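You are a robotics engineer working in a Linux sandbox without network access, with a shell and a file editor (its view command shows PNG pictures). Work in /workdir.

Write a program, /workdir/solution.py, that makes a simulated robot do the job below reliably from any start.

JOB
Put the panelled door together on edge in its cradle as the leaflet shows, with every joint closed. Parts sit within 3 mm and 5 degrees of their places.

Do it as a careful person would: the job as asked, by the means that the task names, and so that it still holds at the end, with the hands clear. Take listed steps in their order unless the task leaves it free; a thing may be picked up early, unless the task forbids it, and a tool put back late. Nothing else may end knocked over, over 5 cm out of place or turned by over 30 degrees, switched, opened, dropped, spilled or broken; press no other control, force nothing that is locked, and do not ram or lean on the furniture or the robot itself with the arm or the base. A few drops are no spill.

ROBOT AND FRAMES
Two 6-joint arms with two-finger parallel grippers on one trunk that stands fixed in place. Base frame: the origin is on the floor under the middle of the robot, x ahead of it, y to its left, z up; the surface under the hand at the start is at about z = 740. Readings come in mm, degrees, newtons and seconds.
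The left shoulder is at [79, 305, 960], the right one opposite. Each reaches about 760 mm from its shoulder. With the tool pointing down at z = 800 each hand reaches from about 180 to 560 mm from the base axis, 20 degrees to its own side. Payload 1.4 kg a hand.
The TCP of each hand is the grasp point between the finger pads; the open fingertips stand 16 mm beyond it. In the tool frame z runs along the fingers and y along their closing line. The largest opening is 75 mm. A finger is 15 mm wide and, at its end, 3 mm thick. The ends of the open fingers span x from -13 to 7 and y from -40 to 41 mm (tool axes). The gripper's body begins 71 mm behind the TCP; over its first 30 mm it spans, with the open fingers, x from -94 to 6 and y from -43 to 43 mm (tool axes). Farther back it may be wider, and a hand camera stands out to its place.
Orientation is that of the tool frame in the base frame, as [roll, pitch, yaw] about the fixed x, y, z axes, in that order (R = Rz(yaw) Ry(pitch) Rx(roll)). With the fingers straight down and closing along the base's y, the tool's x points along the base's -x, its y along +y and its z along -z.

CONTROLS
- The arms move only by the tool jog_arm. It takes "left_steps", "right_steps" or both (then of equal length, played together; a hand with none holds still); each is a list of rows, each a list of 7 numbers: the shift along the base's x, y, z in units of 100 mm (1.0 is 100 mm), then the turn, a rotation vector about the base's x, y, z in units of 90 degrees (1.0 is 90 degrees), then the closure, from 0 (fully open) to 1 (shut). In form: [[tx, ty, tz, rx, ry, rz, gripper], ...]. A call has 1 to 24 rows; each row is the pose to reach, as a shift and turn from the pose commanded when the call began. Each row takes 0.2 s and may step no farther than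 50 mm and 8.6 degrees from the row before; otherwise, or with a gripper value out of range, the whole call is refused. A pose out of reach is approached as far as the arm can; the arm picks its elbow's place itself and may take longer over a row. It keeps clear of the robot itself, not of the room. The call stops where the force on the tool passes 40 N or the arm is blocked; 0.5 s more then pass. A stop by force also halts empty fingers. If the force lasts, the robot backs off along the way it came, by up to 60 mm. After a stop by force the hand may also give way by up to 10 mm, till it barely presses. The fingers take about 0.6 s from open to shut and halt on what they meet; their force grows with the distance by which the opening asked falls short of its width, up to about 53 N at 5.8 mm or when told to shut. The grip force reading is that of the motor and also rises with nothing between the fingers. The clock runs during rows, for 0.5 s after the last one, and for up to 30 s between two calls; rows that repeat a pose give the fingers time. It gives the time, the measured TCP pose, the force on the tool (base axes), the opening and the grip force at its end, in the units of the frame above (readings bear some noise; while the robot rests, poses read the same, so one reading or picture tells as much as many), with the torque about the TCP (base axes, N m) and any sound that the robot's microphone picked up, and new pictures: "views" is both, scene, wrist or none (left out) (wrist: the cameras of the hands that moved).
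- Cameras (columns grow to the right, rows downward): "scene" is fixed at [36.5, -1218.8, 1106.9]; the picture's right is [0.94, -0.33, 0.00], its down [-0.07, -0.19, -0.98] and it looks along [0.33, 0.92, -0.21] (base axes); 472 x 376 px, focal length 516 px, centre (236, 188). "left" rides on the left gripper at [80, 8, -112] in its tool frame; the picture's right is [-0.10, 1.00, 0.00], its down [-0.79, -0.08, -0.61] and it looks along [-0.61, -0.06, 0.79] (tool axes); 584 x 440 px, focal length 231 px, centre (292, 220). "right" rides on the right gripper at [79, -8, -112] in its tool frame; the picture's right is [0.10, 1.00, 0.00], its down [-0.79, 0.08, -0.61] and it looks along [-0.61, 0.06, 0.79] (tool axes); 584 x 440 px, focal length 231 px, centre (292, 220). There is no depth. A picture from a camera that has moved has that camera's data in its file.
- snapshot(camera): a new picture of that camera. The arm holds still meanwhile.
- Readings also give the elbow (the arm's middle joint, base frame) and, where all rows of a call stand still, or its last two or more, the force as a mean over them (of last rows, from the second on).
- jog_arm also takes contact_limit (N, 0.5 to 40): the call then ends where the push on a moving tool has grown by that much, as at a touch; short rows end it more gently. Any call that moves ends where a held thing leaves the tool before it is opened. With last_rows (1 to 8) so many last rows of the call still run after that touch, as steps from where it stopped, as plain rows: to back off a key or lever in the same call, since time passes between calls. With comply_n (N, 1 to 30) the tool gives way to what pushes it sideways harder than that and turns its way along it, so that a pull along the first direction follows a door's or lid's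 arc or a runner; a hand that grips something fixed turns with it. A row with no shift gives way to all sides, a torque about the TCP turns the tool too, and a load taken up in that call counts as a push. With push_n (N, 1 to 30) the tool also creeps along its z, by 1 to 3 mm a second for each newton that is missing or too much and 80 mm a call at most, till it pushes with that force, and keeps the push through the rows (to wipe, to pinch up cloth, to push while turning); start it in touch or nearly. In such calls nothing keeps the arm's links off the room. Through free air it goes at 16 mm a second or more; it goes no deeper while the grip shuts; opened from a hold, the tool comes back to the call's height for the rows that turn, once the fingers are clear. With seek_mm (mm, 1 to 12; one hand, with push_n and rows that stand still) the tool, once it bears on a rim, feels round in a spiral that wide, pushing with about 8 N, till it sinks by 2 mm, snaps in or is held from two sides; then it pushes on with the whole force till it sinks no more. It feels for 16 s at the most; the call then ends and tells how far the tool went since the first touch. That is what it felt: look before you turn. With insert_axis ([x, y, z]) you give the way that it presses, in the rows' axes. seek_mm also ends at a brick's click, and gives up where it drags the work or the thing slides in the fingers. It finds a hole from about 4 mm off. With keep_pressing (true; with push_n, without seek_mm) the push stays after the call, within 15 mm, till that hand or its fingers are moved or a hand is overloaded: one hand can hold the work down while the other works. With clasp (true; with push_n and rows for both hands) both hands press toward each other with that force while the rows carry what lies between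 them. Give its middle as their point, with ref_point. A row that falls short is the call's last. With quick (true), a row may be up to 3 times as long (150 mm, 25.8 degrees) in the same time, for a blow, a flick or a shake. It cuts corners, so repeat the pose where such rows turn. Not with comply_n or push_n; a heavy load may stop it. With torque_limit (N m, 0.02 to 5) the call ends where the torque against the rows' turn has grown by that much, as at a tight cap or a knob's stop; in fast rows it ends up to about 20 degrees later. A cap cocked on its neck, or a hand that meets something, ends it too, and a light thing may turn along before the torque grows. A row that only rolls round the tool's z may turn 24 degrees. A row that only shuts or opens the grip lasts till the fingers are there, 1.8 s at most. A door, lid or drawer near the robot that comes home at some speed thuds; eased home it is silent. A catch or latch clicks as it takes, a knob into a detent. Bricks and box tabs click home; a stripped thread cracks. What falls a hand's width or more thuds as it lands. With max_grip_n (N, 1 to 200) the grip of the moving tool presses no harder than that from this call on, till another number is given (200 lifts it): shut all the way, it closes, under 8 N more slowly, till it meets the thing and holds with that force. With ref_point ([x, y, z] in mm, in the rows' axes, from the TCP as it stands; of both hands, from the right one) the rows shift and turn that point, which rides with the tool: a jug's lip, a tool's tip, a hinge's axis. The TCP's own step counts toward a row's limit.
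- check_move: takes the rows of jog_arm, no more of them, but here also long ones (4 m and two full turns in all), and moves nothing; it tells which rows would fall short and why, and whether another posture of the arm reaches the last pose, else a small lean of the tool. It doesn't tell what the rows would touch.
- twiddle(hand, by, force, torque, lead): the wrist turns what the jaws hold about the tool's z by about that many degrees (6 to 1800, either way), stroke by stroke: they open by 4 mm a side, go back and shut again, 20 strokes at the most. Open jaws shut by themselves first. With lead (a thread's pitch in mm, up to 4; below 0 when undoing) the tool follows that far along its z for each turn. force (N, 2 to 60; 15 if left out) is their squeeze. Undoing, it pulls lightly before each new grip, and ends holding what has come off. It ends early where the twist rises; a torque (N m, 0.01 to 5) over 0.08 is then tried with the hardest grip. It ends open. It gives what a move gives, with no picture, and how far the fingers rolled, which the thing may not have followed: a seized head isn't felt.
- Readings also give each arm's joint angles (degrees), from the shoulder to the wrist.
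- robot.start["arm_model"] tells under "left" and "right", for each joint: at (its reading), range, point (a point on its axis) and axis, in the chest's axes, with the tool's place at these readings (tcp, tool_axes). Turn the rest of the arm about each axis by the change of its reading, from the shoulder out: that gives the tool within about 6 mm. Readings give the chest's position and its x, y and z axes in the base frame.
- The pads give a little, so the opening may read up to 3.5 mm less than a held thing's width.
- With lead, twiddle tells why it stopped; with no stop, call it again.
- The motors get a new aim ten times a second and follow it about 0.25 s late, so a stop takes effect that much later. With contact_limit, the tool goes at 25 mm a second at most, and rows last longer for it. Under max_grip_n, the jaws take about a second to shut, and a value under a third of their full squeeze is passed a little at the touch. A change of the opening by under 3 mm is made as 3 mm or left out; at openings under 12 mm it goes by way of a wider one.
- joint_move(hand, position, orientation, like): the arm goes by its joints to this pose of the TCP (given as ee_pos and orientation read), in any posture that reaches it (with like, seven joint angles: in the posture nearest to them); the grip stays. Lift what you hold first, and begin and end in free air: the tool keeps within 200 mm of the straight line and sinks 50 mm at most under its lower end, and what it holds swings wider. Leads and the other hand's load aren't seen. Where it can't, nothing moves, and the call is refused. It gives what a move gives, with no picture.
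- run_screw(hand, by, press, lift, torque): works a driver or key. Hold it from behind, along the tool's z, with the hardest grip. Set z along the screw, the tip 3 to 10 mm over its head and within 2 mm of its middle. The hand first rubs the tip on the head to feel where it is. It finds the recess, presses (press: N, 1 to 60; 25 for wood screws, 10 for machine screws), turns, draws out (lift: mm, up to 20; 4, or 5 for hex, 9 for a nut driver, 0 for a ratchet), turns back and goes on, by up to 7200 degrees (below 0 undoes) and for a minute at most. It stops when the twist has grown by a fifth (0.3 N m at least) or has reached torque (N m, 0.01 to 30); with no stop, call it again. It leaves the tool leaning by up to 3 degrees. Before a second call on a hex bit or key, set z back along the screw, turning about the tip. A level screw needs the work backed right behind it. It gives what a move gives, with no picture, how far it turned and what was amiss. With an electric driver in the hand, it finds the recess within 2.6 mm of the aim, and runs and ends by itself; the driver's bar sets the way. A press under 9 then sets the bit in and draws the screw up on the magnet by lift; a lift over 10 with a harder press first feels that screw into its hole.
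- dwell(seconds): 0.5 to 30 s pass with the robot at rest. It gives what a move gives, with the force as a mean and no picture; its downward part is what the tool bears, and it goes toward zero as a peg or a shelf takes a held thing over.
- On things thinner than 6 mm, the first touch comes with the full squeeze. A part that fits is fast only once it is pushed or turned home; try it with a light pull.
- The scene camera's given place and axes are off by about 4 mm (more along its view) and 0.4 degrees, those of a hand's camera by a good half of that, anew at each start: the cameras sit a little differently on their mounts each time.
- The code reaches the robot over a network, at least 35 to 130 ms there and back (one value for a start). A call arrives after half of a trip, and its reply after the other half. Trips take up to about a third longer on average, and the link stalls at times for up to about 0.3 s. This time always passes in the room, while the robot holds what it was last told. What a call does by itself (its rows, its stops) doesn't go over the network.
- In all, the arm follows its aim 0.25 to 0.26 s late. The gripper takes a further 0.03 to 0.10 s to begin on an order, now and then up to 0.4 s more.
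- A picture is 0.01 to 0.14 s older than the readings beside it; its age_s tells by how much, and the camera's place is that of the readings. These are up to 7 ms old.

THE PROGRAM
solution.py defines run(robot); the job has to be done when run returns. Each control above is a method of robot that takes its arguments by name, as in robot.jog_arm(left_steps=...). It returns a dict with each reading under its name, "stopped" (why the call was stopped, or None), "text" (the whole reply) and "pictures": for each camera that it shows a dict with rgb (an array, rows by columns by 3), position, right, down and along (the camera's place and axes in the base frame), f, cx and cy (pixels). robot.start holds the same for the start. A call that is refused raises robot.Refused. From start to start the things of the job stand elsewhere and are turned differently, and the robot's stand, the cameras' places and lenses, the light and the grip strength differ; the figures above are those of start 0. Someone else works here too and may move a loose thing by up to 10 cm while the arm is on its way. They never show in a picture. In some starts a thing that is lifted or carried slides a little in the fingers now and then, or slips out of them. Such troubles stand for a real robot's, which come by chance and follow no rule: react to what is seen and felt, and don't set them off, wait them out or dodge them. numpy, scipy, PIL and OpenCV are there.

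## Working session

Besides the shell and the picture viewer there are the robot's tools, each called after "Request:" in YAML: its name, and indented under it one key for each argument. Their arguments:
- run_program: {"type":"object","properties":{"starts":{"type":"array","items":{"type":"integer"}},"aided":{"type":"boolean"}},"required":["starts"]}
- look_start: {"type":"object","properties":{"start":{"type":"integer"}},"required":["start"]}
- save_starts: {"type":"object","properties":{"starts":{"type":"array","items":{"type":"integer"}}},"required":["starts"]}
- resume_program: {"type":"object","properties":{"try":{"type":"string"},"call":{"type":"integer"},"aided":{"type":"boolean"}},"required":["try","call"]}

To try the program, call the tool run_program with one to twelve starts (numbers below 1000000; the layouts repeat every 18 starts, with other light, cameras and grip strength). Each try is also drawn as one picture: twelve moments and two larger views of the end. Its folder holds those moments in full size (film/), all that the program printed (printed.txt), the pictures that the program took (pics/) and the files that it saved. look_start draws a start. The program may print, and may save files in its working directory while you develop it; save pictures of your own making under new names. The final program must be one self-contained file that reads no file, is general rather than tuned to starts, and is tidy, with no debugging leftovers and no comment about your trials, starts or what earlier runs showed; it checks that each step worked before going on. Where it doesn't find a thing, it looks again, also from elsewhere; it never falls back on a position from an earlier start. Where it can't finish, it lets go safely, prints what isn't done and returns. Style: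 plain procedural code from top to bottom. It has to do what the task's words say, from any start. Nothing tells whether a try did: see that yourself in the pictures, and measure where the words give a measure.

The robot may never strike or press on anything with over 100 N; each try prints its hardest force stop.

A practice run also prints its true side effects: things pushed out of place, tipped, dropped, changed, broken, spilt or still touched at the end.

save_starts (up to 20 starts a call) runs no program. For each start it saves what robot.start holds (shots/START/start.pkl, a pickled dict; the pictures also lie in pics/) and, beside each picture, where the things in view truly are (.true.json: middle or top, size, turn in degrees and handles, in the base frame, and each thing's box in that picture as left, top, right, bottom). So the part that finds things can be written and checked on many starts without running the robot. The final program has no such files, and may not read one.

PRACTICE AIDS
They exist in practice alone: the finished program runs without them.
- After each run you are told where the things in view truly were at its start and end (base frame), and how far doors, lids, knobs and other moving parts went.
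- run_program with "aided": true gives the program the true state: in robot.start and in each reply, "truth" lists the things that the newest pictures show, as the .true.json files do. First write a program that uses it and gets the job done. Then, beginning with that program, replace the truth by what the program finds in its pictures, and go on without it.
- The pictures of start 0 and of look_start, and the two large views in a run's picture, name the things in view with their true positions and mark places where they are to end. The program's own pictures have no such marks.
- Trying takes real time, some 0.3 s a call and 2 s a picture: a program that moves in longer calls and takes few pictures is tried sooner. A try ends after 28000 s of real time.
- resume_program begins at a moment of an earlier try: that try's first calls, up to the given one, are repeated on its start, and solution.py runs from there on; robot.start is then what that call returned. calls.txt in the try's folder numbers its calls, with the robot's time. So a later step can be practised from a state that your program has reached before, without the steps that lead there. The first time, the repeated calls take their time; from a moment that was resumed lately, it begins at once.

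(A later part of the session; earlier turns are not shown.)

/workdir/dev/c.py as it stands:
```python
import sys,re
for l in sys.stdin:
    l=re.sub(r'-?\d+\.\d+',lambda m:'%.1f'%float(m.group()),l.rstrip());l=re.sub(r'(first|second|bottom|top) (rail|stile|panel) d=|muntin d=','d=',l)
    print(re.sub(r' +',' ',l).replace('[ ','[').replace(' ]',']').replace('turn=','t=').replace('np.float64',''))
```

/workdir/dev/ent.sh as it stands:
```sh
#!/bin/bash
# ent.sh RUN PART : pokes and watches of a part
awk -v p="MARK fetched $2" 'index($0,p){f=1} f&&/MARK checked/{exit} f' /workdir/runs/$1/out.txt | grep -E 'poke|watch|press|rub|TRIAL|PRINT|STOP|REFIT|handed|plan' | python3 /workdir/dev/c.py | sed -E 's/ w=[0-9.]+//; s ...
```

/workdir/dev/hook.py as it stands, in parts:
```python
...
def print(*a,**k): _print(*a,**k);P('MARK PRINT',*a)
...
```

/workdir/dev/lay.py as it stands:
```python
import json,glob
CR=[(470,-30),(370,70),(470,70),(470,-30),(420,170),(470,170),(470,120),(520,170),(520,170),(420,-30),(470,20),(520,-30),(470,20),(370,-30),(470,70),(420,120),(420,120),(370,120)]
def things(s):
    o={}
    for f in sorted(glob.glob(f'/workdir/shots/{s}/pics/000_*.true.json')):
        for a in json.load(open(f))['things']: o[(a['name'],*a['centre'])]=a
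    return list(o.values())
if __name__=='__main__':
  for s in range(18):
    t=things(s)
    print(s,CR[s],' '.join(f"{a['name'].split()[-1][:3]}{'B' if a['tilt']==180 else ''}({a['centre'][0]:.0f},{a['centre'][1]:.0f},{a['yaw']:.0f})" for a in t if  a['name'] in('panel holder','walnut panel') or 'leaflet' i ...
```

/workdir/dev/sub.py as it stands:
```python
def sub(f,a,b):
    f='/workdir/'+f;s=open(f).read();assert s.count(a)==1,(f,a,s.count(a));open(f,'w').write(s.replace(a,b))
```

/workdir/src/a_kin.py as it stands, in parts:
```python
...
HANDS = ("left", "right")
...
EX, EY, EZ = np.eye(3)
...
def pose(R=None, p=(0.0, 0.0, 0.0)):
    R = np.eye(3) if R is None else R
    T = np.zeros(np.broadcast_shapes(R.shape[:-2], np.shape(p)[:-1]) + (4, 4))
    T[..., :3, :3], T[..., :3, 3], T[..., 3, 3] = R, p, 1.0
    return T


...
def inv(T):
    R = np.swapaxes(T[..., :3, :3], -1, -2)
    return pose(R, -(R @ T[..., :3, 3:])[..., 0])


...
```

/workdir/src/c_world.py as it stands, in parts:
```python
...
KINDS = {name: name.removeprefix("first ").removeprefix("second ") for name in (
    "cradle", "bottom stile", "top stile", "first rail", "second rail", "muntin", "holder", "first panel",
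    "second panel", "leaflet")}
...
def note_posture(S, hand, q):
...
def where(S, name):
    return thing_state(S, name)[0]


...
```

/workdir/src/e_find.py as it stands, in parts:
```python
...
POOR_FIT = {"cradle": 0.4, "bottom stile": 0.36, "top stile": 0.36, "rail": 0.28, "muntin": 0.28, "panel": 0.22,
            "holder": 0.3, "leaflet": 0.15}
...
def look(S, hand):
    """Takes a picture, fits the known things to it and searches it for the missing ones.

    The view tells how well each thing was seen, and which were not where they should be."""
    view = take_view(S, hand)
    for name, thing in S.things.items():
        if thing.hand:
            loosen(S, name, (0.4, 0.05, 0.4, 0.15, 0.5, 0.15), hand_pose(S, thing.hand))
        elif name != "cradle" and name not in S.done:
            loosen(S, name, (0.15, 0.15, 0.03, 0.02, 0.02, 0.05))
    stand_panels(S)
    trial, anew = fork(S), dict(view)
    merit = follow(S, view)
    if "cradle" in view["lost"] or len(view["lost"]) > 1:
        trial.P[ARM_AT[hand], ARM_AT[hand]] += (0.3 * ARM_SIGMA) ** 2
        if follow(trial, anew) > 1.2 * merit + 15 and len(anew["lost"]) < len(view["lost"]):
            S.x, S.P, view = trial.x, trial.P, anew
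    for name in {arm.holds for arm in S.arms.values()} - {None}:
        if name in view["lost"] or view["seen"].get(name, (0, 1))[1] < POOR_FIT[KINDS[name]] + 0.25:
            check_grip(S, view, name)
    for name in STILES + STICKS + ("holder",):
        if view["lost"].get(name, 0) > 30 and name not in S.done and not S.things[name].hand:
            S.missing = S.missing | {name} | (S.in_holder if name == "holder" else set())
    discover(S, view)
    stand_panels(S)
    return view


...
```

```bash
cd /workdir; dev/ent.sh 036_start54 "top stile" | cut -c1-230 | head -80
```

```text
[721] poke [0. 0. 0. -0. 0. 0.]  d=-0.2 -1.7 18.2 t=0.1 0.7 -0.2 F=7 -4 4 m -1.0,-2.3,18.4 | -1.3,-1.3,18.1 tips 1.2,0.6 0.7,-0.0 0.8,-0.4
[724] press [0. 0. -5.]  d=-0.5 0.2 12.2 t=2.6 0.6 0.1 F=-6 3 1 m 0.2,-2.0,17.9 | -0.4,0.7,6.6 tips -0.8,2.1 -1.7,-0.0 -0.0,-0.4
[727] press [0. 0. -5.]  d=-2.0 -0.4 11.9 t=3.0 0.6 0.1 F=-7 2 1 m -1.3,-1.9,18.2 | -0.8,0.3,5.5 tips -1.0,1.4 -2.3,0.1 -1.0,-0.5
[730] press [0. 0. -5.]  d=-4.2 1.3 1.4 t=0.6 2.0 0.3 F=-7 3 -2 m -6.2,-2.3,2.7 | -2.4,0.9,0.1 tips 1.3,3.7 -1.5,2.0 -1.1,0.4
[732] TRIAL top stile True
[733] press [0. 0. 0.]  d=-4.5 1.7 20.2 t=0.6 1.1 0.1 F=-0 -0 -5 m -4.6,1.6,21.5 | -4.4,1.7,19.0 tips 0.0,0.0 0.0,0.0 0.0,0.0
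[734] press [0. 0. 3.]  d=0.7 -1.3 33.4 t=-1.1 -1.3 0.1 F=6 -2 -0 m -1.3,-2.4,31.1 | -1.0,-1.1,35.6 tips 1.9,1.0 0.6,0.7 1.8,-0.2
 d=0.3 0.2 34.4 t=0.6 0.5 -0.1 F=8 -3 1 m -1.8,-0.8,35.7 | -1.7,0.6,33.1 tips 2.3,0.9 1.6,0.5 1.9,-0.4
[741] poke [0. 0. 0. -0. 0. 0.]  d=1.8 -3.5 18.3 t=0.4 -0.1 0.3 F=5 -3 6 m -1.6,-3.6,19.1 | -0.1,-3.8,17.5 tips 2.8,0.1 1.7,0.5 2.5,0.3
[744] poke [0.8 3.7 0. -0.4 0.1 -0.3]  d=3.9 2.3 17.8 t=-0.2 -0.1 0.1 F=5 -2 6 m -0.6,2.8,17.5 | 0.7,2.1,18.2 tips 4.2,-0.5 2.8,-0.8 3.4,0.2
[747] press [0. 0. -5.]  d=1.3 2.1 17.9 t=0.2 -0.0 0.5 F=-7 3 1 m -3.6,1.9,18.3 | -0.4,3.2,17.5 tips 3.9,0.3 1.7,-0.7 2.7,-1.1
[750] poke [0.7 1.2 0. -0.2 0.3 -0.4]  d=0.0 0.1 19.1 t=0.0 0.0 -0.3 F=2 -1 3 m -1.4,0.2,19.2 | -1.5,0.4,19.0 tips 2.0,-0.1 0.6,0.2 0.9,-0.3
[753] press [0. 0. -5.]  d=-0.2 0.4 18.4 t=0.5 -0.1 0.3 F=-7 3 1 m -2.9,-0.4,19.6 | -1.5,1.1,17.3 tips 2.1,0.8 0.8,0.2 1.8,-0.7
[756] press [0. 0. -5.]  d=-1.8 -0.7 18.4 t=0.6 -0.2 0.1 F=-7 3 2 m -4.4,-1.1,19.6 | -3.6,-0.3,17.1 tips 2.5,0.4 0.6,0.1 1.9,-0.3
[759] poke [1.5 1.1 0. -0.2 0.2 -0.3]  d=2.0 1.7 19.2 t=0.2 -0.2 0.0 F=2 -1 4 m -0.7,1.7,19.6 | -0.1,1.8,18.8 tips 2.6,0.0 1.7,0.2 2.1,-0.1
[762] press [0. 0. -5.]  d=2.8 0.9 18.6 t=0.7 -0.5 0.4 F=-7 4 2 m -3.1,0.5,20.1 | -0.6,1.5,17.2 tips 5.1,0.4 3.1,0.1 4.3,-0.6
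[765] poke [1.9 0.9 0. -0.3 0.3 -0.3]  d=4.4 -0.1 18.4 t=0.6 -0.6 0.1 F=2 -1 4 m 0.4,0.2,19.8 | 1.3,-0.3,17.0 tips 3.8,-0.4 2.7,0.1 3.3,0.2
[768] press [0. 0. -5.]  d=-0.1 1.3 18.3 t=0.7 -0.3 0.4 F=-7 3 2 m -2.2,-0.2,19.9 | -1.8,1.7,16.8 tips 1.3,1.5 2.0,0.1 2.5,-0.4
[771] press [0. 0. -5.]  d=-1.4 1.0 18.3 t=0.8 -0.0 0.3 F=-7 3 3 m -4.8,-0.6,19.9 | -4.6,1.3,16.6 tips 2.8,1.5 2.9,0.0 3.9,-0.3
[774] poke [1.9 0.9 0. -0.4 0.4 -0.3]  d=1.4 0.0 19.8 t=0.1 0.1 -0.2 F=2 -1 4 m -0.5,0.1,19.9 | -0.6,0.1,19.6 tips 2.3,-0.1 1.3,0.1 1.6,-0.1
[777] press [0. 0. -5.]  d=1.2 0.8 18.3 t=0.8 -0.4 0.4 F=-6 2 2 m -1.1,-0.0,20.0 | -0.2,1.1,16.6 tips 1.5,0.7 0.2,-0.1 2.2,-0.4
[780] press [0. 0. -5.]  d=2.1 -0.4 18.4 t=0.8 -0.5 0.3 F=-7 3 2 m -2.8,-1.1,20.1 | -1.1,0.6,16.6 tips 4.2,0.6 3.6,-0.1 3.9,-1.0
[783] press [0. 0. -5.]  d=-4.7 -1.9 17.8 t=0.5 0.3 -0.5 F=-7 3 2 m -9.0,-2.2,18.9 | -9.3,-1.7,16.8 tips 5.2,0.3 3.6,0.5 3.6,-0.2
[786] poke [1.9 0.8 0. -0.5 0.4 -0.3]  d=2.6 0.7 20.4 t=-0.2 -0.1 0.1 F=1 -0 3 m 0.3,0.8,19.9 | 1.9,0.9,20.9 tips 2.1,-0.1 0.6,0.3 0.9,-0.2
[789] press [0. 0. -5.]  d=4.3 0.9 18.5 t=0.9 -0.8 0.5 F=-7 3 2 m 0.1,0.4,20.3 | 3.9,1.9,16.7 tips 3.1,0.5 1.5,-0.4 1.5,-1.0
[791] TRIAL top stile False
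[792] press [0. 0. 0.]  d=5.1 0.4 30.7 t=0.6 -0.8 -0.0 F=-8 2 -4 m 5.1,0.4,32.1 | 5.0,0.4,29.4 tips 0.0,0.0 0.0,0.0 0.0,0.0
[793] poke [0. 0. 0. -0. 0. 0.]  d=3.9 -0.2 18.3 t=0.8 -0.6 0.4 F=4 -1 5 m -0.4,0.0,20.0 | 2.2,-0.2,16.6 tips 3.5,-0.2 2.0,0.1 2.5,0.1
[796] press [0. 0. -5.]  d=4.5 0.5 18.3 t=0.9 -0.9 0.6 F=-7 3 2 m -2.0,-0.2,20.2 | 1.1,1.2,16.5 tips 5.2,0.7 4.0,0.1 4.7,-0.7
[799] press [0. 0. -5.]  d=0.2 1.2 18.2 t=0.9 -0.3 0.3 F=-7 3 2 m -2.8,-0.1,20.2 | -2.0,1.9,16.2 tips 2.3,1.3 1.7,-0.0 2.9,-0.7
[802] press [0. 0. -5.]  d=0.3 -1.7 18.6 t=-0.0 -0.7 -0.5 F=-6 3 2 m 3.1,-4.9,18.6 | -0.3,-1.2,18.6 tips -1.6,3.2 -1.1,0.3 -0.6,-0.4
[805] poke [-0.9 0.1 0. -0.8 0.6 -0.4]  d=1.7 -0.3 18.0 t=0.9 -0.3 -0.2 F=3 -1 5 m -1.3,0.0,19.9 | -0.8,-0.2,16.1 tips 3.4,-0.3 1.7,0.2 2.2,-0.0
[808] press [0. 0. -5.]  d=2.9 0.4 18.1 t=1.0 -0.8 0.2 F=-7 2 2 m -2.1,0.1,20.1 | -0.7,1.6,16.1 tips 4.5,0.3 3.5,-0.1 4.1,-1.2
[811] press [0. 0. -5.]  d=1.0 1.2 18.1 t=0.9 -0.4 0.4 F=-7 2 3 m -2.7,0.4,20.0 | -1.3,2.1,16.1 tips 2.8,0.8 2.0,0.0 3.3,-1.0
[814] press [0. 0. -5.]  d=-1.7 0.4 17.6 t=1.0 0.3 -0.1 F=-6 3 3 m -6.3,-0.1,19.8 | -5.8,0.4,15.4 tips 4.7,0.5 3.8,-0.6 3.9,-0.0
[817] press [0. 0. -5.]  d=-5.5 -1.7 17.3 t=0.8 0.7 -0.8 F=-7 2 2 m -9.7,-1.7,19.0 | -11.5,-1.7,15.7 tips 5.8,0.1 4.0,0.1 4.4,0.1
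[820] poke [0.1 0.2 0. -1.7 0.9 -0.2]  d=5.3 1.0 19.0 t=0.4 -0.4 0.3 F=3 -1 4 m 1.1,1.6,19.8 | 3.4,1.1,18.1 tips 3.5,-0.6 2.0,0.3 2.5,-0.1
[823] poke [-1. -0.5 0. -1.9 1.1 -0.3]  d=4.3 -0.0 21.8 t=-0.9 -0.3 0.1 F=2 -1 4 m 3.0,-0.0,20.0 | 2.7,-0.1,23.7 tips 1.0,-0.1 1.3,0.2 1.9,0.1
[826] poke [-2.1 -0.4 0. -1.7 1.3 -0.5]  d=2.5 0.4 23.2 t=-1.5 0.1 -0.0 F=1 -1 3 m -0.6,0.9,19.9 | 0.9,0.7,26.4 tips 3.1,-0.6 1.4,0.3 1.5,-0.3
[829] press [0. 0. -5.]  d=5.1 2.0 18.4 t=0.8 -0.6 0.6 F=-7 3 2 m 1.4,1.7,20.2 | 4.1,3.0,16.6 tips 2.4,0.3 1.4,-0.8 2.2,-1.0
[832] poke [-2.3 -1.2 0. -1. 1.3 -0.5]  d=0.9 -2.3 21.6 t=-0.8 0.2 -0.4 F=2 -1 4 m -1.8,-1.7,20.0 | -2.1,-2.1,23.2 tips 3.5,-0.6 1.8,-0.1 2.3,-0.2
[835] press [0. 0. -5.]  d=2.8 -0.2 18.2 t=0.9 -0.5 0.3 F=-7 2 2 m -2.8,-2.2,20.1 | -2.6,1.5,16.3 tips 5.0,1.9 3.8,0.1 5.9,-1.7
[838] press [0. 0. -5.]  d=0.0 1.8 18.0 t=1.0 -0.2 0.2 F=-7 3 3 m -3.1,-0.6,20.1 | -3.3,2.6,16.0 tips 2.7,2.4 6.6,0.1 3.8,-0.8
[841] press [0. 0. -5.]  d=1.8 0.3 18.5 t=0.6 -0.7 -0.4 F=-6 2 3 m 4.0,-1.0,19.7 | 0.2,0.7,17.4 tips -1.4,1.3 0.2,1.0 0.7,-0.4
[844] poke [-2.3 -0.4 0. -0.3 1.2 -0.4]  d=-2.8 -1.4 20.0 t=-0.1 1.0 -0.5 F=0 -0 2 m -4.2,-1.8,19.7 | -5.5,-1.3,20.3 tips 2.5,0.4 1.2,0.4 1.5,-0.1
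[846] TRIAL top stile False
[847] press [0. 0. 0.]  d=-0.3 0.2 25.3 t=0.2 0.2 0.2 F=7 -2 -1 m -0.8,0.2,25.8 | 0.2,0.2,24.9 tips 0.0,0.0 0.0,0.0 0.0,0.0
[848] poke [0. 0. 0. -0. 0. 0.]  d=-0.8 -1.6 19.4 t=0.3 -0.2 0.1 F=1 -0 2 m -3.2,-2.2,20.0 | -2.5,-1.2,18.9 tips 2.2,0.7 1.9,0.6 1.8,-0.3
[851] poke [2.8 1.7 0. -0.3 0.2 -0.1]  d=4.8 2.1 20.2 t=-0.0 -0.5 0.5 F=1 -0 3 m 0.9,2.3,20.1 | 4.1,2.2,20.3 tips 2.9,-0.2 1.3,0.5 1.8,-0.1
[854] poke [0.3 -0.5 0. -0.2 0.8 -0.6]  d=1.2 0.1 20.0 t=-0.0 0.5 -0.4 F=0 -0 1 m 0.8,-0.5,20.0 | -1.8,0.7,20.0 tips 1.3,0.6 1.2,0.5 2.1,-0.5
[857] press [0. 0. -5.]  d=5.0 1.1 18.3 t=0.8 -0.9 0.3 F=-7 2 2 m 1.4,0.5,20.0 | 1.9,1.6,16.5 tips 2.9,0.6 3.0,-0.0 3.8,-0.5
[860] press [0. 0. -5.]  d=1.0 1.1 18.0 t=0.9 -0.5 0.2 F=-6 2 3 m 0.5,0.9,19.8 | -0.7,1.6,16.1 tips 0.1,0.2 1.0,0.1 2.2,-0.5
[863] press [0. 0. -5.]  d=-2.0 0.6 17.8 t=0.8 0.4 -0.1 F=-6 3 3 m -3.9,0.8,19.6 | -4.5,1.6,16.0 tips 2.1,-0.3 4.8,0.0 2.3,-1.1
[866] press [0. 0. -5.]  d=6.0 10.4 2.9 t=1.4 1.5 2.2 F=-4 3 1 m 9.2,10.0,6.0 | 19.4,13.9,-0.2 tips -7.8,0.3 -8.2,0.3 -8.9,-3.3
[869] poke [0.6 -0.6 0. -0.2 0.5 -0.3]  d=-0.8 -1.8 19.7 t=-0.0 0.4 -0.1 F=1 -0 2 m -2.9,-2.7,19.6 | -2.4,-1.8,19.8 tips 2.3,0.8 1.6,0.7 1.5,-0.0
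[872] press [0. 0. -5.]  d=1.3 0.2 17.9 t=0.8 -0.2 0.2 F=-6 2 3 m -4.1,-0.9,19.7 | -2.5,0.8,16.2 tips 5.0,1.1 6.8,0.7 4.3,-0.6
[875] press [0. 0. -5.]  d=0.4 0.5 17.9 t=0.9 0.0 0.2 F=-6 2 3 m -4.1,-0.4,19.8 | -3.9,0.9,16.0 tips 4.0,0.9 6.2,0.5 4.8,-0.4
[878] press [0. 0. -5.]  d=-3.6 -1.5 17.5 t=1.0 0.2 -0.5 F=-6 2 3 m -6.9,-3.0,19.5 | -8.1,-1.6,15.5 tips 4.3,1.5 4.8,1.0 3.4,0.2
[881] press [0. 0. -5.] [882] REFIT top stile 0.0>0.6 [1.2 10.8 -5.] [1.1 -0. 0.1]
[883] REFIT top stile 0.0>0.6 [-0.2 4.7 4.] [-2.2 0.9 -0.4]
 d=5.4 25.3 3.2 t=1.3 1.8 2.1 F=-5 3 1 m 9.7,25.2,6.2 | 18.5,26.4,0.3 tips -8.6,-0.0 -7.3,1.3 -8.7,-1.0
[884] poke [0.8 -0.5 0. -0.2 0.3 -0.2] [885] REFIT top stile 0.0>0.6 [0.4 -1.6 -4.] [2.2 -0.1 0.1]
[886] REFIT top stile 0.0>0.6 [-1.3 -14.7 5.] [-2.1 0.1 0.2]
 d=-1.0 -16.6 19.6 t=0.1 0.2 0.1 F=1 -0 2 m -2.6,-16.8,19.8 | -1.7,-16.4,19.3 tips 1.3,0.2 0.8,0.4 1.1,-0.2
[887] poke [3. 1.7 0. -0.2 0.1 -0.2]  d=6.4 4.0 19.1 t=0.2 -0.2 -0.0 F=1 -0 2 m 4.7,3.7,19.5 | 5.6,4.0,18.8 tips 1.8,0.3 0.9,0.4 0.7,-0.0
[890] poke [3. 1.7 0. -0.3 0.1 -0.2]  d=3.5 2.5 19.7 t=0.0 -0.2 -0.2 F=0 -0 1 m 2.5,1.6,19.8 | 1.2,2.8,19.6 tips 1.3,0.9 1.1,0.6 1.8,-0.3
[893] press [0. 0. -5.]  d=4.2 2.3 17.9 t=0.7 -0.3 0.5 F=-6 3 3 m 1.8,1.9,19.4 | 3.9,2.5,16.5 tips 1.3,0.4 0.9,0.0 1.4,-0.2
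[896] press [0. 0. -5.]  d=-1.0 0.5 16.9 t=0.9 0.2 -0.1 F=-7 3 3 m -4.7,-0.5,18.8 | -5.3,0.7,14.9 tips 4.0,0.9 4.7,0.1 4.1,-0.2
[899] press [0. 0. -5.]  d=-2.5 -1.1 16.9 t=0.5 0.3 -0.5 F=-6 2 3 m -6.1,-1.4,17.9 | -7.4,-0.9,15.9 tips 4.8,0.3 4.6,1.4 3.8,-0.2
[902] press [0. 0. -5.]  d=-3.0 -0.6 16.7 t=0.2 0.2 -0.3 F=-5 2 4 m -6.4,-2.9,17.2 | -8.1,-0.5,16.2 tips 4.1,2.3 5.2,1.8 4.4,-0.1
[904] TRIAL top stile False
[905] press [0. 0. 0.]  d=-2.9 0.7 18.7 t=0.9 1.0 0.0 F=-0 0 -4 m -2.9,0.7,20.7 | -2.8,0.7,16.7 tips 0.0,0.0 0.0,0.0 0.0,0.0
[906] press [0. 0. 3.]  d=-3.3 -2.4 35.4 t=-1.2 -1.1 -0.5 F=2 -1 -3 m -3.5,-3.1,32.9 | -4.9,-2.4,37.9 tips 1.2,0.7 1.0,0.5 0.5,0.0
[908] MARK PRINT Trying again: the top stile doesn't go in.
[916] plan top stile l c0.8 p23,3 dir-89/64 h0
[918] REFIT top stile 0.4>0.6 [-0. 12. -0.] [0. 0. -0.]
[921] poke [0. 0. 0. -0. 0. 0.]  d=-0.3 -1.0 19.8 t=-0.6 0.3 -0.3 F=1 -1 2 m -2.3,-1.7,18.5 | -2.2,-1.3,21.2 tips 2.6,0.8 1.7,0.8 1.2,0.3
[924] press [0. 0. -5.]  d=-0.2 0.2 17.3 t=0.1 -0.4 0.1 F=-6 2 3 m -2.3,-1.1,17.5 | -2.9,0.7,17.2 tips 2.0,1.2 3.7,0.5 3.0,-0.5
[927] press [0. 0. -5.]  d=-1.7 0.4 17.0 t=2.2 -0.4 -0.3 F=-6 3 3 m -2.8,0.9,21.7 | -6.0,1.4,12.2 tips 1.7,-0.5 3.9,-0.2 3.6,-0.9
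[930] press [0. 0. -5.]  d=-1.0 -2.4 16.7 t=0.3 -0.1 -0.5 F=-6 2 4 m -6.8,-3.0,17.2 | -8.1,-3.1,16.1 tips 6.9,0.6 5.9,0.2 6.2,0.7
```

```bash
cd /workdir; grep -E 'look|MARK|plan|REFIT' runs/036_start60/out.txt | head -50 | cut -c1-200; cat dev/t55.py | head -60; cat dev/sv.py | head -60
```

```text
[4] look left  
[6] look left cradle:224/0.55 topile:104/0.71 
[8] look left cradle:236/0.51 topile:60/0.68 
[10] look left cradle:96/0.69 topile:113/0.65 botile:63/0.66 
[13] look right cradle:95/0.50 botile:29/0.66 muntin:107/0.69 
[15] look right cradle:148/0.59 botile:124/0.76 muntin:129/0.65 firail:109/0.64 
[17] look right cradle:231/0.59 topile:56/0.81 botile:136/0.74 muntin:52/0.78 firail:46/0.60 holder:53/0.85 firnel:25/0.71 secnel:47/0.77 
[19] look right cradle:113/0.59 topile:81/0.83 botile:17/0.81 muntin:77/0.75 firail:81/0.63 holder:37/0.87 firnel:18/0.76 secnel:19/0.94 
[23] look right cradle:213/0.67 topile:102/0.83 botile:130/0.85 muntin:86/0.61 
[26] look left cradle:213/0.43 botile:310/0.73 holder:9/0.19 firnel:14/0.22 secnel:25/0.45 
[32] look left cradle:148/0.49 topile:63/0.54 botile:148/0.68 
[34] look left topile:95/0.71 botile:142/0.70 LOST cradle
[36] look left cradle:82/0.59 topile:68/0.79 botile:176/0.75 holder:70/0.62 firnel:78/0.50 secnel:60/0.36 
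[38] look left cradle:192/0.59 topile:88/0.69 botile:98/0.71 muntin:116/0.57 firail:37/0.37 holder:45/0.62 firnel:45/0.51 secnel:31/0.40 
[41] look right muntin:62/0.76 firail:72/0.90 holder:35/0.85 firnel:6/0.57 secnel:14/0.76 
[43] look right muntin:42/0.79 firail:49/0.70 holder:60/0.86 firnel:46/0.43 secnel:59/0.48 
[45] look right cradle:51/0.46 botile:99/0.75 firail:1/1.08 holder:71/0.83 firnel:34/0.70 secnel:58/0.65 
[47] look right cradle:204/0.62 botile:146/0.83 muntin:95/0.49 firail:95/0.61 holder:33/0.76 firnel:9/0.58 secnel:22/0.75 
[50] look right  LOST first rail
[52] look right muntin:69/0.58 holder:52/0.74 firnel:1/0.02 
[54] look right muntin:144/0.74 firail:318/0.48 holder:58/0.84 firnel:37/0.33 secnel:55/0.46 
[56] look right topile:40/0.68 botile:28/0.59 muntin:243/0.77 firail:67/0.70 holder:98/0.84 firnel:106/0.45 secnel:2/0.02 secail:107/0.80 LOST cradle
[58] look right cradle:181/0.43 topile:39/0.69 botile:64/0.54 muntin:61/1.00 holder:37/0.86 firnel:41/0.68 secail:179/0.65 
[58] MARK sorted t=114.1 cpu=9 real=83 checks=35
[58] plan bottom stile l c1.5 p0,10 dir-89/25 h0
[62] look left botile:195/0.85 muntin:72/0.54 firail:22/0.33 secail:71/0.60 LOST cradle
[66] look left botile:256/0.83 muntin:63/0.62 firail:22/0.35 secail:67/0.57 LOST cradle
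[70] look left cradle:325/0.42 botile:174/0.73 muntin:63/0.62 firail:21/0.46 holder:10/0.22 firnel:1/0.07 secail:64/0.56 
[70] MARK fetched bottom stile t=137.0 cpu=10 real=99 checks=42
[72] look left cradle:83/0.92 botile:176/0.57 muntin:2/0.76 holder:43/0.43 firnel:47/0.45 secnel:53/0.55 secail:38/0.56 
[74] look right cradle:169/0.64 botile:203/0.75 muntin:135/0.66 firail:109/0.83 holder:42/0.92 firnel:36/0.77 secail:105/0.88 
[77] look left cradle:84/0.93 botile:173/0.58 holder:43/0.47 firnel:47/0.41 secnel:54/0.51 secail:49/0.57 
[78] look right cradle:176/0.67 botile:214/0.76 muntin:136/0.67 firail:110/0.81 holder:40/0.92 firnel:36/0.80 secail:104/0.87 
[81] look left cradle:85/0.93 botile:176/0.57 holder:42/0.50 firnel:41/0.44 secnel:54/0.52 secail:49/0.55 
[82] look right cradle:177/0.66 botile:213/0.76 muntin:135/0.65 firail:110/0.79 holder:40/0.93 firnel:35/0.79 secail:103/0.86 
[89] look left cradle:89/0.84 botile:178/0.54 muntin:4/0.42 holder:40/0.46 firnel:3/0.37 secnel:56/0.49 secail:41/0.49 
[90] REFIT bottom stile 0.45>0.75 [0.  0.8 0.8] [-0.7 -0.1  0.1]
[90] look right cradle:124/0.64 botile:194/0.75 muntin:134/0.65 firail:110/0.80 holder:42/0.93 firnel:34/0.81 secail:105/0.87 
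[94] REFIT bottom stile 0.44>0.57 [ 0.1 -3.3  1.4] [-2.6 -0.1  0.2]
[94] look left cradle:89/0.85 botile:179/0.57 muntin:6/0.19 holder:33/0.45 secnel:50/0.52 secail:30/0.52 
[95] REFIT bottom stile 0.43>0.73 [ 0.1  1.7 -0.4] [ 0.5 -0.2  0. ]
[95] look right cradle:129/0.64 botile:182/0.73 muntin:130/0.65 firail:112/0.79 holder:41/0.91 firnel:33/0.76 secail:106/0.87 
[99] look left cradle:85/0.90 botile:179/0.61 muntin:4/0.62 holder:36/0.41 firnel:24/0.54 secnel:55/0.54 secail:40/0.61 
[100] look right cradle:180/0.61 botile:216/0.72 muntin:130/0.64 firail:113/0.80 holder:41/0.89 firnel:34/0.78 secail:104/0.87 
[102] look left cradle:84/0.93 botile:176/0.62 muntin:5/0.29 holder:33/0.42 firnel:18/0.55 secnel:53/0.51 secail:42/0.63 
[103] look right cradle:179/0.62 botile:215/0.73 muntin:131/0.65 firail:112/0.80 holder:41/0.90 firnel:34/0.79 secail:104/0.86 
[110] REFIT bottom stile 0.44>0.58 [ 0.3 -2.8  3. ] [-3.9  0.1  0.4]
[110] look left cradle:88/0.86 botile:180/0.58 muntin:3/0.21 holder:32/0.43 secnel:66/0.52 secail:32/0.51 
[111] look right cradle:130/0.62 botile:195/0.61 muntin:126/0.66 firail:112/0.80 holder:42/0.92 firnel:34/0.81 secail:105/0.91 
[115] REFIT bottom stile 0.37>0.56 [ 0.1 -2.9  1.1] [-5.4  0.   0.4]
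exec(open('/workdir/dev/sv.py').read())
runs=sorted(os.path.basename(p)[:-4] for p in glob.glob('/workdir/dev/sv/*.pkl'))[int(sys.argv[1])::2]
for RUN in runs:
    W=truth(RUN);t=time.time();S=replay(RUN);s=summary(RUN,S)
    hs=[]
    for m in S.missing-set(PANELS):
        shape=next(k for k in SHAPES if m in SHAPES[k][-1])
        for q,names,p in sorted(S.hints,key=lambda h:-h[0]):
            if m in names and all(np.linalg.norm(p.mean(0)-where(S,n)[:3,3])>50 for n in S.things):
                hs.append(f"{m[:3]}:{q:.2f}/{min([np.linalg.norm((W[n][:3,3]-p.mean(0))[:2]) for n in names if n in W],default=-1):.0f}")
    if s: print(RUN,f'{time.time()-t:.0f}s',s,hs,flush=True)
# replays surveys: sv.py PATTERN  -> per run summary ; candidates in dev/cand_*.pkl
exec(open('/workdir/dev/base.py').read())
def replay(run,hook=None):
    L=[a for a in pickle.load(open(f'/workdir/dev/sv/{run}.pkl','rb')) if a['name']=='snapshot']
    S=new_state(SimpleNamespace(start=pickle.load(open(f"/workdir/shots/{run.split('start')[1]}/start.pkl",'rb'))))
    for l in L:
        A=pickle.loads(l['S'])['arms']
        for a in A.values():
            if not hasattr(a,'lash'): a.lash=a.side
        for h in HANDS:
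            note_posture(S,h,A[h].q)
            for k in('aim','side','lash','sag','width'): setattr(S.arms[h],k,getattr(A[h],k))
        S.robot=SimpleNamespace(snapshot=lambda camera:l['reply']);S.call=l['n']
        v=look(S,l['args']['camera'])
        if hook: hook(S,v,l)
    return S
def truth(run):
    return truth_world(int(run.split('start')[1])%18)
def label(W,shape,T):
    best=(999,0,'')
    for n in SHAPES[shape][-1]:
        if n not in W: continue
        ax=2 if shape=='stick' else 1
        d=np.linalg.norm((W[n]-T)[:2,3]);a=np.degrees(np.arccos(min(1,abs(W[n][:3,ax]@T[:3,ax]))))
        best=min(best,(d,a,n))
    return best
def summary(run,S):
    W=truth(run);o=[]
    for n in KINDS:
        if n in PANELS or n=='leaflet': continue
        if n in S.missing: o.append(f'MISSING {n}');continue
        shape=next(s for s in SHAPES if n in SHAPES[s][-1]);d,a,m=label(W,shape,where(S,n))
        if d>30 or a>8 or (shape=='stile' and m!=n): o.append(f'BAD {n} {d:.0f} {a:.0f} {m}')
    if 'leaflet' in S.missing: o.append('noleaflet')
    return o
```

```bash
cd /workdir; ls runs | tail -15; ls runs/036_start60 | head -30; cat dev/pv.py
```

```text
032_start62
032_start67
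035_start44
036_start54
036_start56
036_start57
036_start58
036_start59
036_start60
036_start61
036_start64
036_start65
036_start68
036_start80
036_start85
calls.txt
film
film.png
log.pkl
out.txt
pics
printed.txt
solution.py
state_141.pkl
state_219.pkl
state_304.pkl
state_372.pkl
state_448.pkl
state_472.pkl
state_553.pkl
state_58.pkl
state_70.pkl
# pv.py RUN call,call,... [cols] [scale] [crop u0,v0,u1,v1 in upright picture] : pictures with overlay
exec(open('/workdir/dev/base.py').read())
def load(run,only=None):
    f=open(f'/workdir/runs/{run}/log.pkl','rb');o=[]
    for _ in range(99999):
        try: l=pickle.load(f)
        except EOFError: break
        o+=[a for a in (l if isinstance(l,list) else [l]) if only is None or a['n'] in only]
    return o
def state(l,key='after'):
    S=SimpleNamespace(**pickle.loads(l.get(key) or l['S']))
    S.robot=SimpleNamespace(start={'pictures':l['reply']['pictures']},snapshot=lambda camera:l['reply'])
    return S,take_view(S,l['args']['camera'])
if __name__=='__main__':
    L={l["n"]:l for l in load(sys.argv[1])};ims=[];sc=float(sys.argv[4]) if len(sys.argv)>4 else 1
    for k in sys.argv[2].split(','):
        raw=k.endswith('r');l=L[int(k.rstrip('r'))];S,v=state(l)
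        im=overlay(S,v,s=sc) if not raw else np.ascontiguousarray(cv2.resize((255*(v['rgb']/255)**.8).astype('u1'),None,fx=sc,fy=sc,interpolation=cv2.INTER_CUBIC)[::-1,::-1])
        if len(sys.argv)>5: a,b,c,d=[int(float(t)*sc) for t in sys.argv[5].split(',')];im=np.ascontiguousarray(im[b:d,a:c])
        cv2.putText(im,k,(5,20),0,.7,(255,255,0),2);ims.append(im)
    sheet(ims,int(sys.argv[3]) if len(sys.argv)>3 else 3,'/workdir/dev/s.png')
```

```bash
cd /workdir; cat dev/base.py | head -60; python3 dev/pv.py 036_start60 4,6,8,17,26,32 3 1
```

```text
import pickle,json,sys,time,glob,os
sys.path.insert(0,'/workdir/dev');from sheet import sheet
from lay import CR,things
for _f in sorted(glob.glob('/workdir/src/*.py')): exec(compile(open(_f).read(),_f,'exec'))
np.set_printoptions(precision=2,suppress=True,linewidth=200)
def truth_world(s,ts=None):
    W={'cradle':pose(None,(*CR[s%18],740))};n={'rail':0,'panel':0};A=rot(-90*EZ)
    for t in ts or things(s%18):
        R=rot(t['yaw']*EZ);c=t['centre']
        if t['name']=='ash stile': W['top stile' if t['tilt']>90 else 'bottom stile']=pose(R@A,c)
        if t['name']=='ash muntin': W['muntin']=pose(R@rot(90*EX)@A,c)
        if t['name']=='ash rail':
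            T=pose(R@rot(90*EX)@A,c)
            if T[1,1]<0: T=T@pose(rot(180*EZ))
            W[('first','second')[n['rail']]+' rail']=T;n['rail']+=1
        if t['name']=='walnut panel': W[('first','second')[n['panel']]+' panel']=pose(R@A,c);n['panel']+=1
    if 'second panel' in W:
        a,b=W['first panel'],W['second panel'];W['holder']=pose(a[:3,:3],(*(a[:2,3]+b[:2,3])/2,740))
    return W
def overlay(S,view,names=None,s=2,gam=.8):
    C=camera_state(S,view)[0];order=list(S.things)
    ed=visible_edges(view,scene_from(S,view,C),[order.index(n) for n in names or order],4)
    im=cv2.resize((255*(view['rgb']/255)**gam).astype('u1'),None,fx=s,fy=s,interpolation=cv2.INTER_CUBIC)
    if len(ed['uv']):
        pl,st=edge_profiles(view,ed,4);q=nearest_edges(pl,st,.9)[1][:,(pl.shape[1]-1)//2]
        for uv,k in zip(ed['uv'],q): cv2.circle(im,tuple(np.round(((uv+.5)*s-.5)*16).astype(int)),12,(0,255,255) if k>.3 else (255,0,0),-1,cv2.LINE_AA,4)
    return np.ascontiguousarray(im[::-1,::-1])
```

View /workdir/dev/s.png

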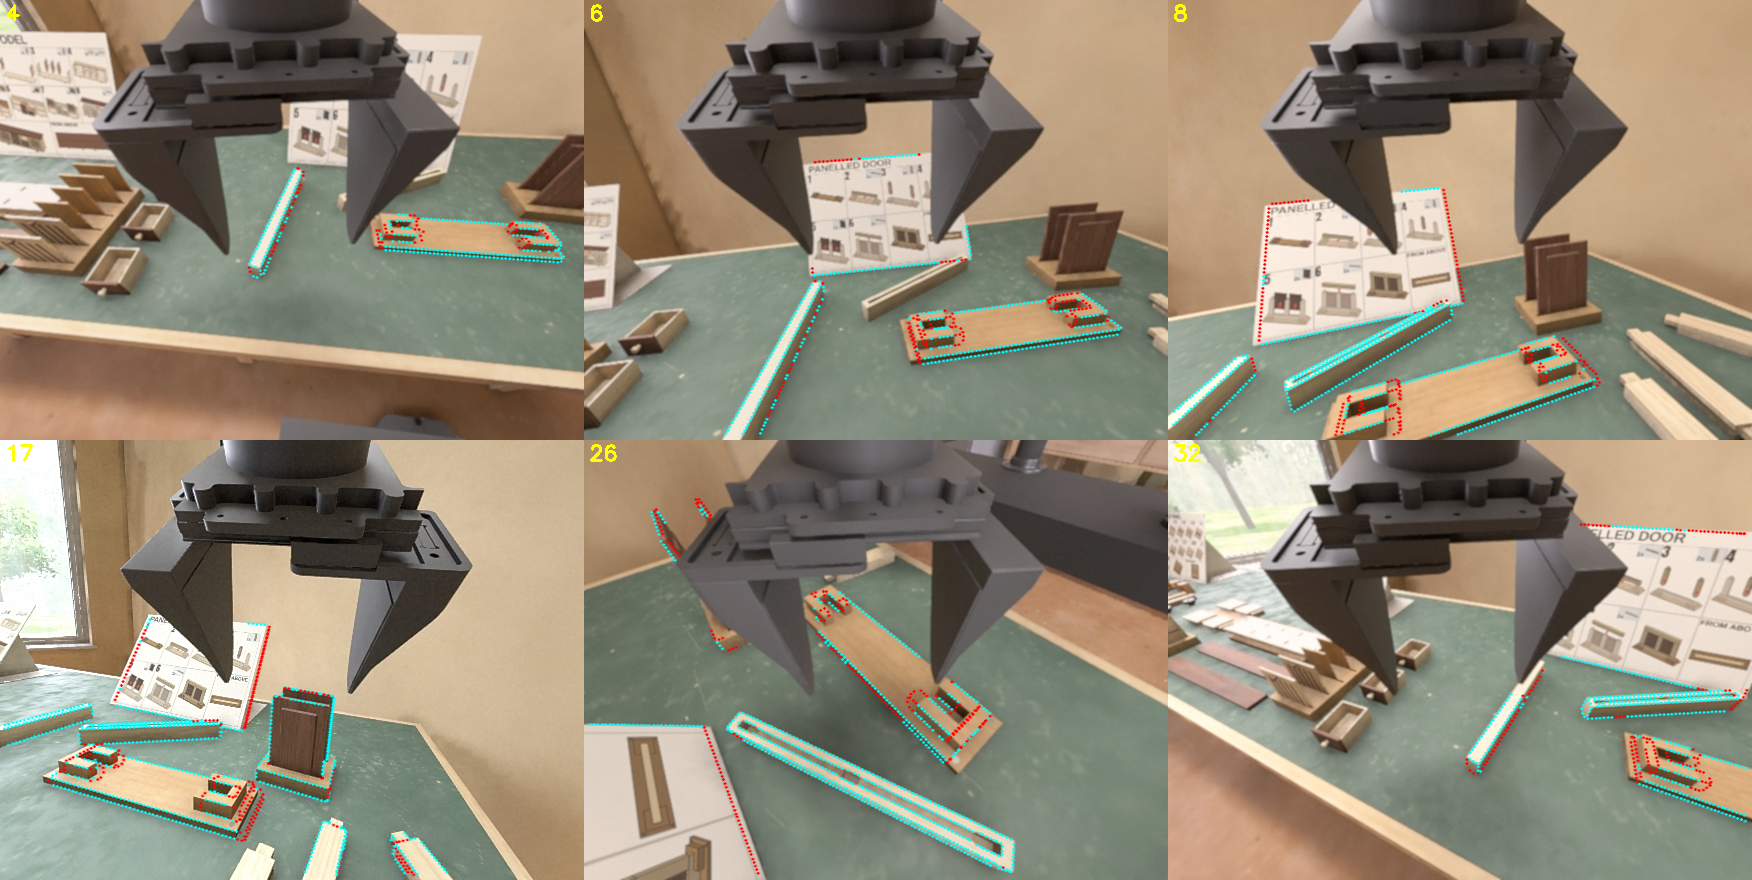

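```bash
cd /workdir; cp -r src old/src_036; cat > /tmp/e.py <<'EOF'
exec(open('dev/sub.py').read())
sub('src/e_find.py','''    for name in {arm.holds for arm in S.arms.values()} - {None}:
        if name in view["lost"] or view["seen"].get(name, (0, 1))[1] < POOR_FIT[KINDS[name]] + 0.25:
''','''    if not S.done and ("cradle" in view["lost"] or view["seen"].get("cradle", (0, 1))[1] < 0.75):
        refit(S, view, "cradle", pose(None, np.outer((-28, -14, -6, 6, 14, 28), EY)), (1, 3, 0.1, 0.1, 0.1, 0.4))
    for name in {arm.holds for arm in S.arms.values()} - {None}:
        if name in view["lost"] or view["seen"].get(name, (0, 1))[1] < POOR_FIT[KINDS[name]] + 0.25:
''')
EOF
python3 /tmp/e.py
cat > dev/t57.py <<'EOF'
# replays all looks of a run up to the first grasp; prints the cradle's qualities and refits
exec(open('/workdir/dev/sv.py').read())
def load(run,last):
    f=open(f'/workdir/runs/{run}/log.pkl','rb');o=[]
    for _ in range(last):
        try: l=pickle.load(f)
        except EOFError: break
        o.append(l)
    return o
_r0=refit
def refit(S,view,name,*a):
    T=where(S,name);b=view['seen'].get(name);_r0(S,view,name,*a)
    if view['seen'].get(name) is not b: print('<%s %.2f>%.2f %.0f>'%(name[:3],b[1] if b else 0,view['seen'][name][1],(inv(T)@where(S,name))[1,3]),end=' ')
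for run in sys.argv[1:]:
    n=int([l for l in open(f'/workdir/runs/{run}/out.txt') if 'MARK sorted' in l][0].split(']')[0][1:])
    L=[a for a in load(run,n) if a['name']=='snapshot']
    A=pickle.loads(L[0]['S'])
    S=SimpleNamespace(robot=None,**A);print(run,end=' ')
    for l in L:
        A=pickle.loads(l['S'])['arms']
        for h in HANDS:
            note_posture(S,h,A[h].q)
            for k in('aim','side','lash','sag','width'): setattr(S.arms[h],k,getattr(A[h],k))
        S.robot=SimpleNamespace(snapshot=lambda camera:l['reply'])
        v=look(S,l['args']['camera'])
        print('L' if 'cradle' in v['lost'] else '%.0f'%(100*v['seen']['cradle'][1]) if 'cradle' in v['seen'] else '-',end=' ')
    print((where(S,'cradle')[:3,3]-(*CR[int(run.split('start')[1])%18],740)).round(0),sorted(S.missing),flush=True)
EOF
(python3 dev/t57.py 036_start{60,65,54,56,57,58} > /tmp/a.txt &  python3 dev/t57.py 036_start{59,61,64,68,80,85} > /tmp/b.txt; wait); cat /tmp/a.txt /tmp/b.txt
```

```text
036_start60 - 55 <cra 0.51>0.66 8> 66 80 80 84 85 85 86 60 65 57 77 71 - - 83 82 - - - 81 83 [7. 7. 0.] []
036_start65 - 79 83 83 81 79 82 84 77 - - [-6. -4. -0.] []
036_start54 - 80 81 83 78 81 81 83 - 64 60 64 66 - 76 80 78 - 80 79 73 73 [-10.   7.  -0.] []
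036_start56 - 83 82 89 81 80 81 80 82 74 77 [ 1. 14. -0.] []
036_start57 - - 78 80 80 80 80 78 58 62 57 89 78 79 73 96 77 73 64 - [ 5. -2.  0.] []
036_start58 - 81 76 81 84 81 86 89 84 79 84 [-5.  9.  0.] []
036_start59 - 80 79 78 73 83 85 86 76 76 84 [2. 0. 0.] []
036_start61 - - - 76 80 84 85 83 73 68 74 [-9.  3.  0.] []
036_start64 - <cra 0.72>0.81 -1> 81 82 83 81 81 84 83 79 78 - [ 4. 23.  0.] []
036_start68 - 72 75 80 84 85 83 83 82 83 87 [-3. -4. -0.] []
036_start80 - - 74 75 71 71 77 72 69 69 41 [-19.  -2.  -0.] []
036_start85 - - - - 87 87 86 88 82 84 - [-2. -3.  0.] []
```

```bash
cd /workdir; grep -E 'MARK|plan|STOP|TRACE|CHECK|hold|REFIT|place|press|watch' runs/036_start65/out.txt | head -40 | cut -c1-220; echo; grep -B12 -A6 -E 'PRINT' runs/036_start61/out.txt | head -40 | cut -c1-220
```

```text
[17] look right cradle:219/0.82 botile:105/0.81 topile:102/0.81 firail:8/0.80 muntin:19/0.77 secail:17/0.47 holder:67/0.73 firnel:62/0.39 secnel:52/0.40 
[19] look right cradle:90/0.85 botile:111/0.66 topile:57/0.81 firail:55/0.57 muntin:102/0.55 secail:103/0.52 holder:27/0.82 firnel:21/0.72 
[25] look right muntin:333/0.59 secail:161/0.32 holder:117/0.69 firnel:122/0.36 secnel:44/0.40 
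[27] look right secail:297/0.42 holder:39/0.81 
[27] MARK sorted t=52.6 cpu=4 real=38 checks=16
[27] plan bottom stile r c2.1 p0,10 dir90/30 h0
[36] hold bottom stile right True F=0 -1 3 w=19.8
[38] MARK fetched bottom stile t=71.2 cpu=5 real=50 checks=22
[42] look left cradle:270/0.72 botile:181/0.65 topile:78/0.86 holder:41/0.73 firnel:39/0.48 secnel:13/0.51 
[43] place d=1.0 -8.7 39.5 t=-3.0 -16.0 -0.2 F=-6 -3 -1 w=19.8
[45] look left cradle:269/0.68 botile:175/0.71 topile:78/0.83 holder:38/0.69 firnel:39/0.49 secnel:11/0.59 
[45]    watch d=1.6 -8.5 39.6 t=-3.0 -16.2 -0.3 F=-6 -3 -1 w=19.8 
[46] place d=1.4 -8.3 35.8 t=-3.2 -15.8 -0.2 F=-6 -4 -1 w=19.8
[48] look left cradle:266/0.71 botile:177/0.71 topile:77/0.83 holder:38/0.72 firnel:37/0.52 secnel:12/0.54 
[48]    watch d=1.9 -8.4 36.1 t=-3.2 -16.0 -0.2 F=-6 -4 -1 w=19.8 
[49] press [ 0.  0. -1.] d=0.7 -8.3 26.9 t=-3.2 -15.5 -0.0 F=0 -1 3 w=19.8
[50] press [ 0.   7.  -0.5] d=-1.1 45.9 42.7 t=4.8 -17.8 4.4 F=-6 -4 -0 w=19.8
[51] press [ 0.  5. -2.] d=-6.1 42.8 24.7 t=5.5 -16.7 3.9 F=-0 2 1 w=19.8
[52] press [-2.  3. -2.] d=-8.9 42.1 23.7 t=5.8 -17.0 4.5 F=8 7 -2 w=19.8
[53] press [-2.  2. -2.] d=-7.5 28.2 15.4 t=4.7 0.2 2.7 F=-6 -2 -0 w=19.8
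[54] press [ 0.  0. -6.] d=-6.6 27.8 14.4 t=4.7 0.2 2.7 F=-1 3 10 w=19.8
[56] look left cradle:211/0.71 botile:168/0.42 topile:77/0.83 holder:35/0.75 firnel:48/0.55 secnel:12/0.54 
[56]    watch d=-6.2 28.4 16.2 t=4.9 -0.3 2.8 F=-1 3 10 w=19.8 
[57] press [0. 0. 0.] d=-1.7 23.9 31.9 t=-0.2 -0.5 -0.4 F=-8 -5 -1 w=19.8
[57]    watch d=-1.7 23.9 31.9 t=-0.2 -0.5 -0.4 F=-8 -5 -1 w=19.8 
[62] place d=1.2 -7.7 36.4 t=-3.2 -15.6 -0.0 F=5 2 -3 w=19.8
[64] look left cradle:256/0.71 botile:178/0.70 topile:78/0.81 holder:33/0.70 firnel:36/0.56 secnel:13/0.50 
[64]    watch d=0.5 -7.6 34.9 t=-2.4 -15.5 0.1 F=5 2 -3 w=19.8 
[66] place d=2.6 -7.0 36.9 t=-2.9 -16.2 0.0 F=-4 -3 -2 w=19.8
[68] look left cradle:261/0.73 botile:176/0.70 topile:77/0.83 holder:36/0.73 firnel:37/0.53 secnel:11/0.53 
[68]    watch d=2.8 -6.7 37.3 t=-2.9 -16.3 -0.0 F=-4 -3 -2 w=19.8 
[69] press [ 0.  0. -1.] d=1.2 -7.5 29.4 t=-3.0 -16.3 -0.1 F=0 -1 1 w=19.8
[70] press [ 0.   7.  -0.5] d=-0.2 2.6 30.3 t=-2.2 -16.5 0.6 F=-7 -10 -1 w=19.8
[71] press [ 0.  5. -2.] d=-1.7 4.9 25.5 t=-0.2 -16.0 0.3 F=0 -5 4 w=19.8
[72] press [-2.  3. -2.] d=-1.6 5.4 23.1 t=0.3 -16.5 0.2 F=4 -0 6 w=19.8
[73] press [-2.  2. -2.] d=-4.8 6.5 22.1 t=1.3 0.4 -0.1 F=-7 -5 2 w=19.8
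[74] press [ 0.  0. -6.] d=-3.1 3.7 21.5 t=1.2 0.3 -0.4 F=-5 -1 12 w=19.8
[76] look left cradle:221/0.70 botile:172/0.46 topile:76/0.84 holder:30/0.73 firnel:35/0.63 secnel:7/0.58 
[76]    watch d=-3.1 2.4 22.3 t=0.0 0.1 -0.3 F=-5 -1 12 w=19.8 
[77] press [0. 0. 0.] d=-1.6 2.5 27.9 t=-0.2 0.2 0.0 F=-2 -0 -4 w=19.8

[411] look left botile:147/0.67 cradle:173/0.67 muntin:54/0.35 firail:123/0.37 topile:39/0.78 secail:105/0.43 
[413] look left botile:62/0.69 cradle:71/0.73 firail:81/0.36 topile:98/0.73 
[416] look right botile:5/0.29 cradle:67/0.81 secail:11/0.60 
[418] look right botile:50/0.67 cradle:92/0.81 holder:42/0.80 firnel:19/0.72 secnel:42/0.72 secail:67/0.59 LOST muntin
[420] look right botile:93/0.70 cradle:159/0.83 muntin:93/0.49 firail:90/0.61 topile:31/0.82 holder:49/0.79 firnel:48/0.56 secnel:42/0.47 secail:69/0.49 
[422] look right botile:51/0.71 cradle:63/0.89 muntin:37/0.55 firail:82/0.61 topile:66/0.88 holder:26/0.76 firnel:20/0.60 secnel:16/0.44 
[423] MARK turn first panel 15.995778522138012
[423] MARK sorted t=736.6 cpu=54 real=629 checks=229
[423] plan first panel lr c8.6 p-10,66 dir90/100 h60
[427] look left holder:23/0.62 firnel:50/0.26 secnel:89/0.47 
[432] look left holder:23/0.55 firnel:52/0.25 secnel:104/0.52 
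[434] hold first panel left True F=-8 6 1 w=10.6
[440] MARK PRINT Trying again: something is in the way of the left hand.
[440] TRACE settle:809 < free_panel:1493 < fetch:1533 < run:1912
[444] look right  
[447] look left firnel:78/0.53 secnel:106/0.53 
[447] plan first panel lr c8.5 p-10,66 dir90/100 h60
[447] MARK fetched first panel t=776.2 cpu=57 real=653 checks=246
[450] look right botile:75/0.69 cradle:103/0.77 muntin:98/0.51 firail:5/0.57 holder:54/0.44 firnel:142/0.58 secnel:23/0.34 secail:72/0.45 
--
[829] press [-0.   0.  -2.5] d=-6.4 0.4 145.6 t=2.2 0.6 0.5 F=-9 -7 1 w=5.4
[829] rub [-2. -0. -0.] -50.0
[830] look right firnel:70/0.76 
[831] look left botile:35/0.53 cradle:70/0.68 muntin:63/0.43 firail:181/0.34 topile:124/0.80 firnel:111/0.64 
[831]    watch d=-7.6 0.9 146.0 t=2.1 0.4 0.9 F=-9 -7 1 w=5.4 m -10.1,-0.4,144.1 | -7.5,0.8,147.9 tips -0.9,-0.0 3.3,1.3 0.6,0.2
[831] TRIAL first panel False
[832] press [0. 0. 0.] d=-5.9 0.3 145.3 t=-0.3 0.6 -0.2 F=-1 -2 -3 w=5.4
[832]    watch d=-5.9 0.3 145.3 t=-0.3 0.6 -0.2 F=-1 -2 -3 w=5.4 m -6.1,0.3,145.5 | -5.8,0.3,145.0 tips 0.0,0.0 0.0,0.0 0.0,0.0
[833] press [0. 0. 3.] d=-1.4 3.4 157.6 t=1.0 -1.0 -0.3 F=-1 -1 -4 w=5.4
[834] look right firnel:70/0.77 
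[835] look left botile:35/0.51 cradle:70/0.70 muntin:75/0.49 firail:184/0.35 topile:124/0.79 firnel:109/0.67 
[835]    watch d=-0.8 1.5 156.7 t=0.9 -1.0 -0.5 F=-1 -1 -4 w=5.4 m -1.6,0.8,155.9 | 0.8,1.4,157.5 tips -1.1,0.1 0.3,0.7 -0.2,0.3
[835] MARK PRINT Trying again: the first panel doesn't go in.
[835] TRACE put_in:1822 < run:1916
[839] look left botile:36/0.43 cradle:70/0.56 firail:185/0.32 topile:124/0.74 firnel:108/0.70 LOST muntin
[843] look right firnel:72/0.59 
[843] plan first panel rlr c13.8 p-10,66 dir90/100 h60
[843] MARK fetched first panel t=1356.4 cpu=78 real=1259 checks=394
[848] look left firnel:90/0.48 
--
```

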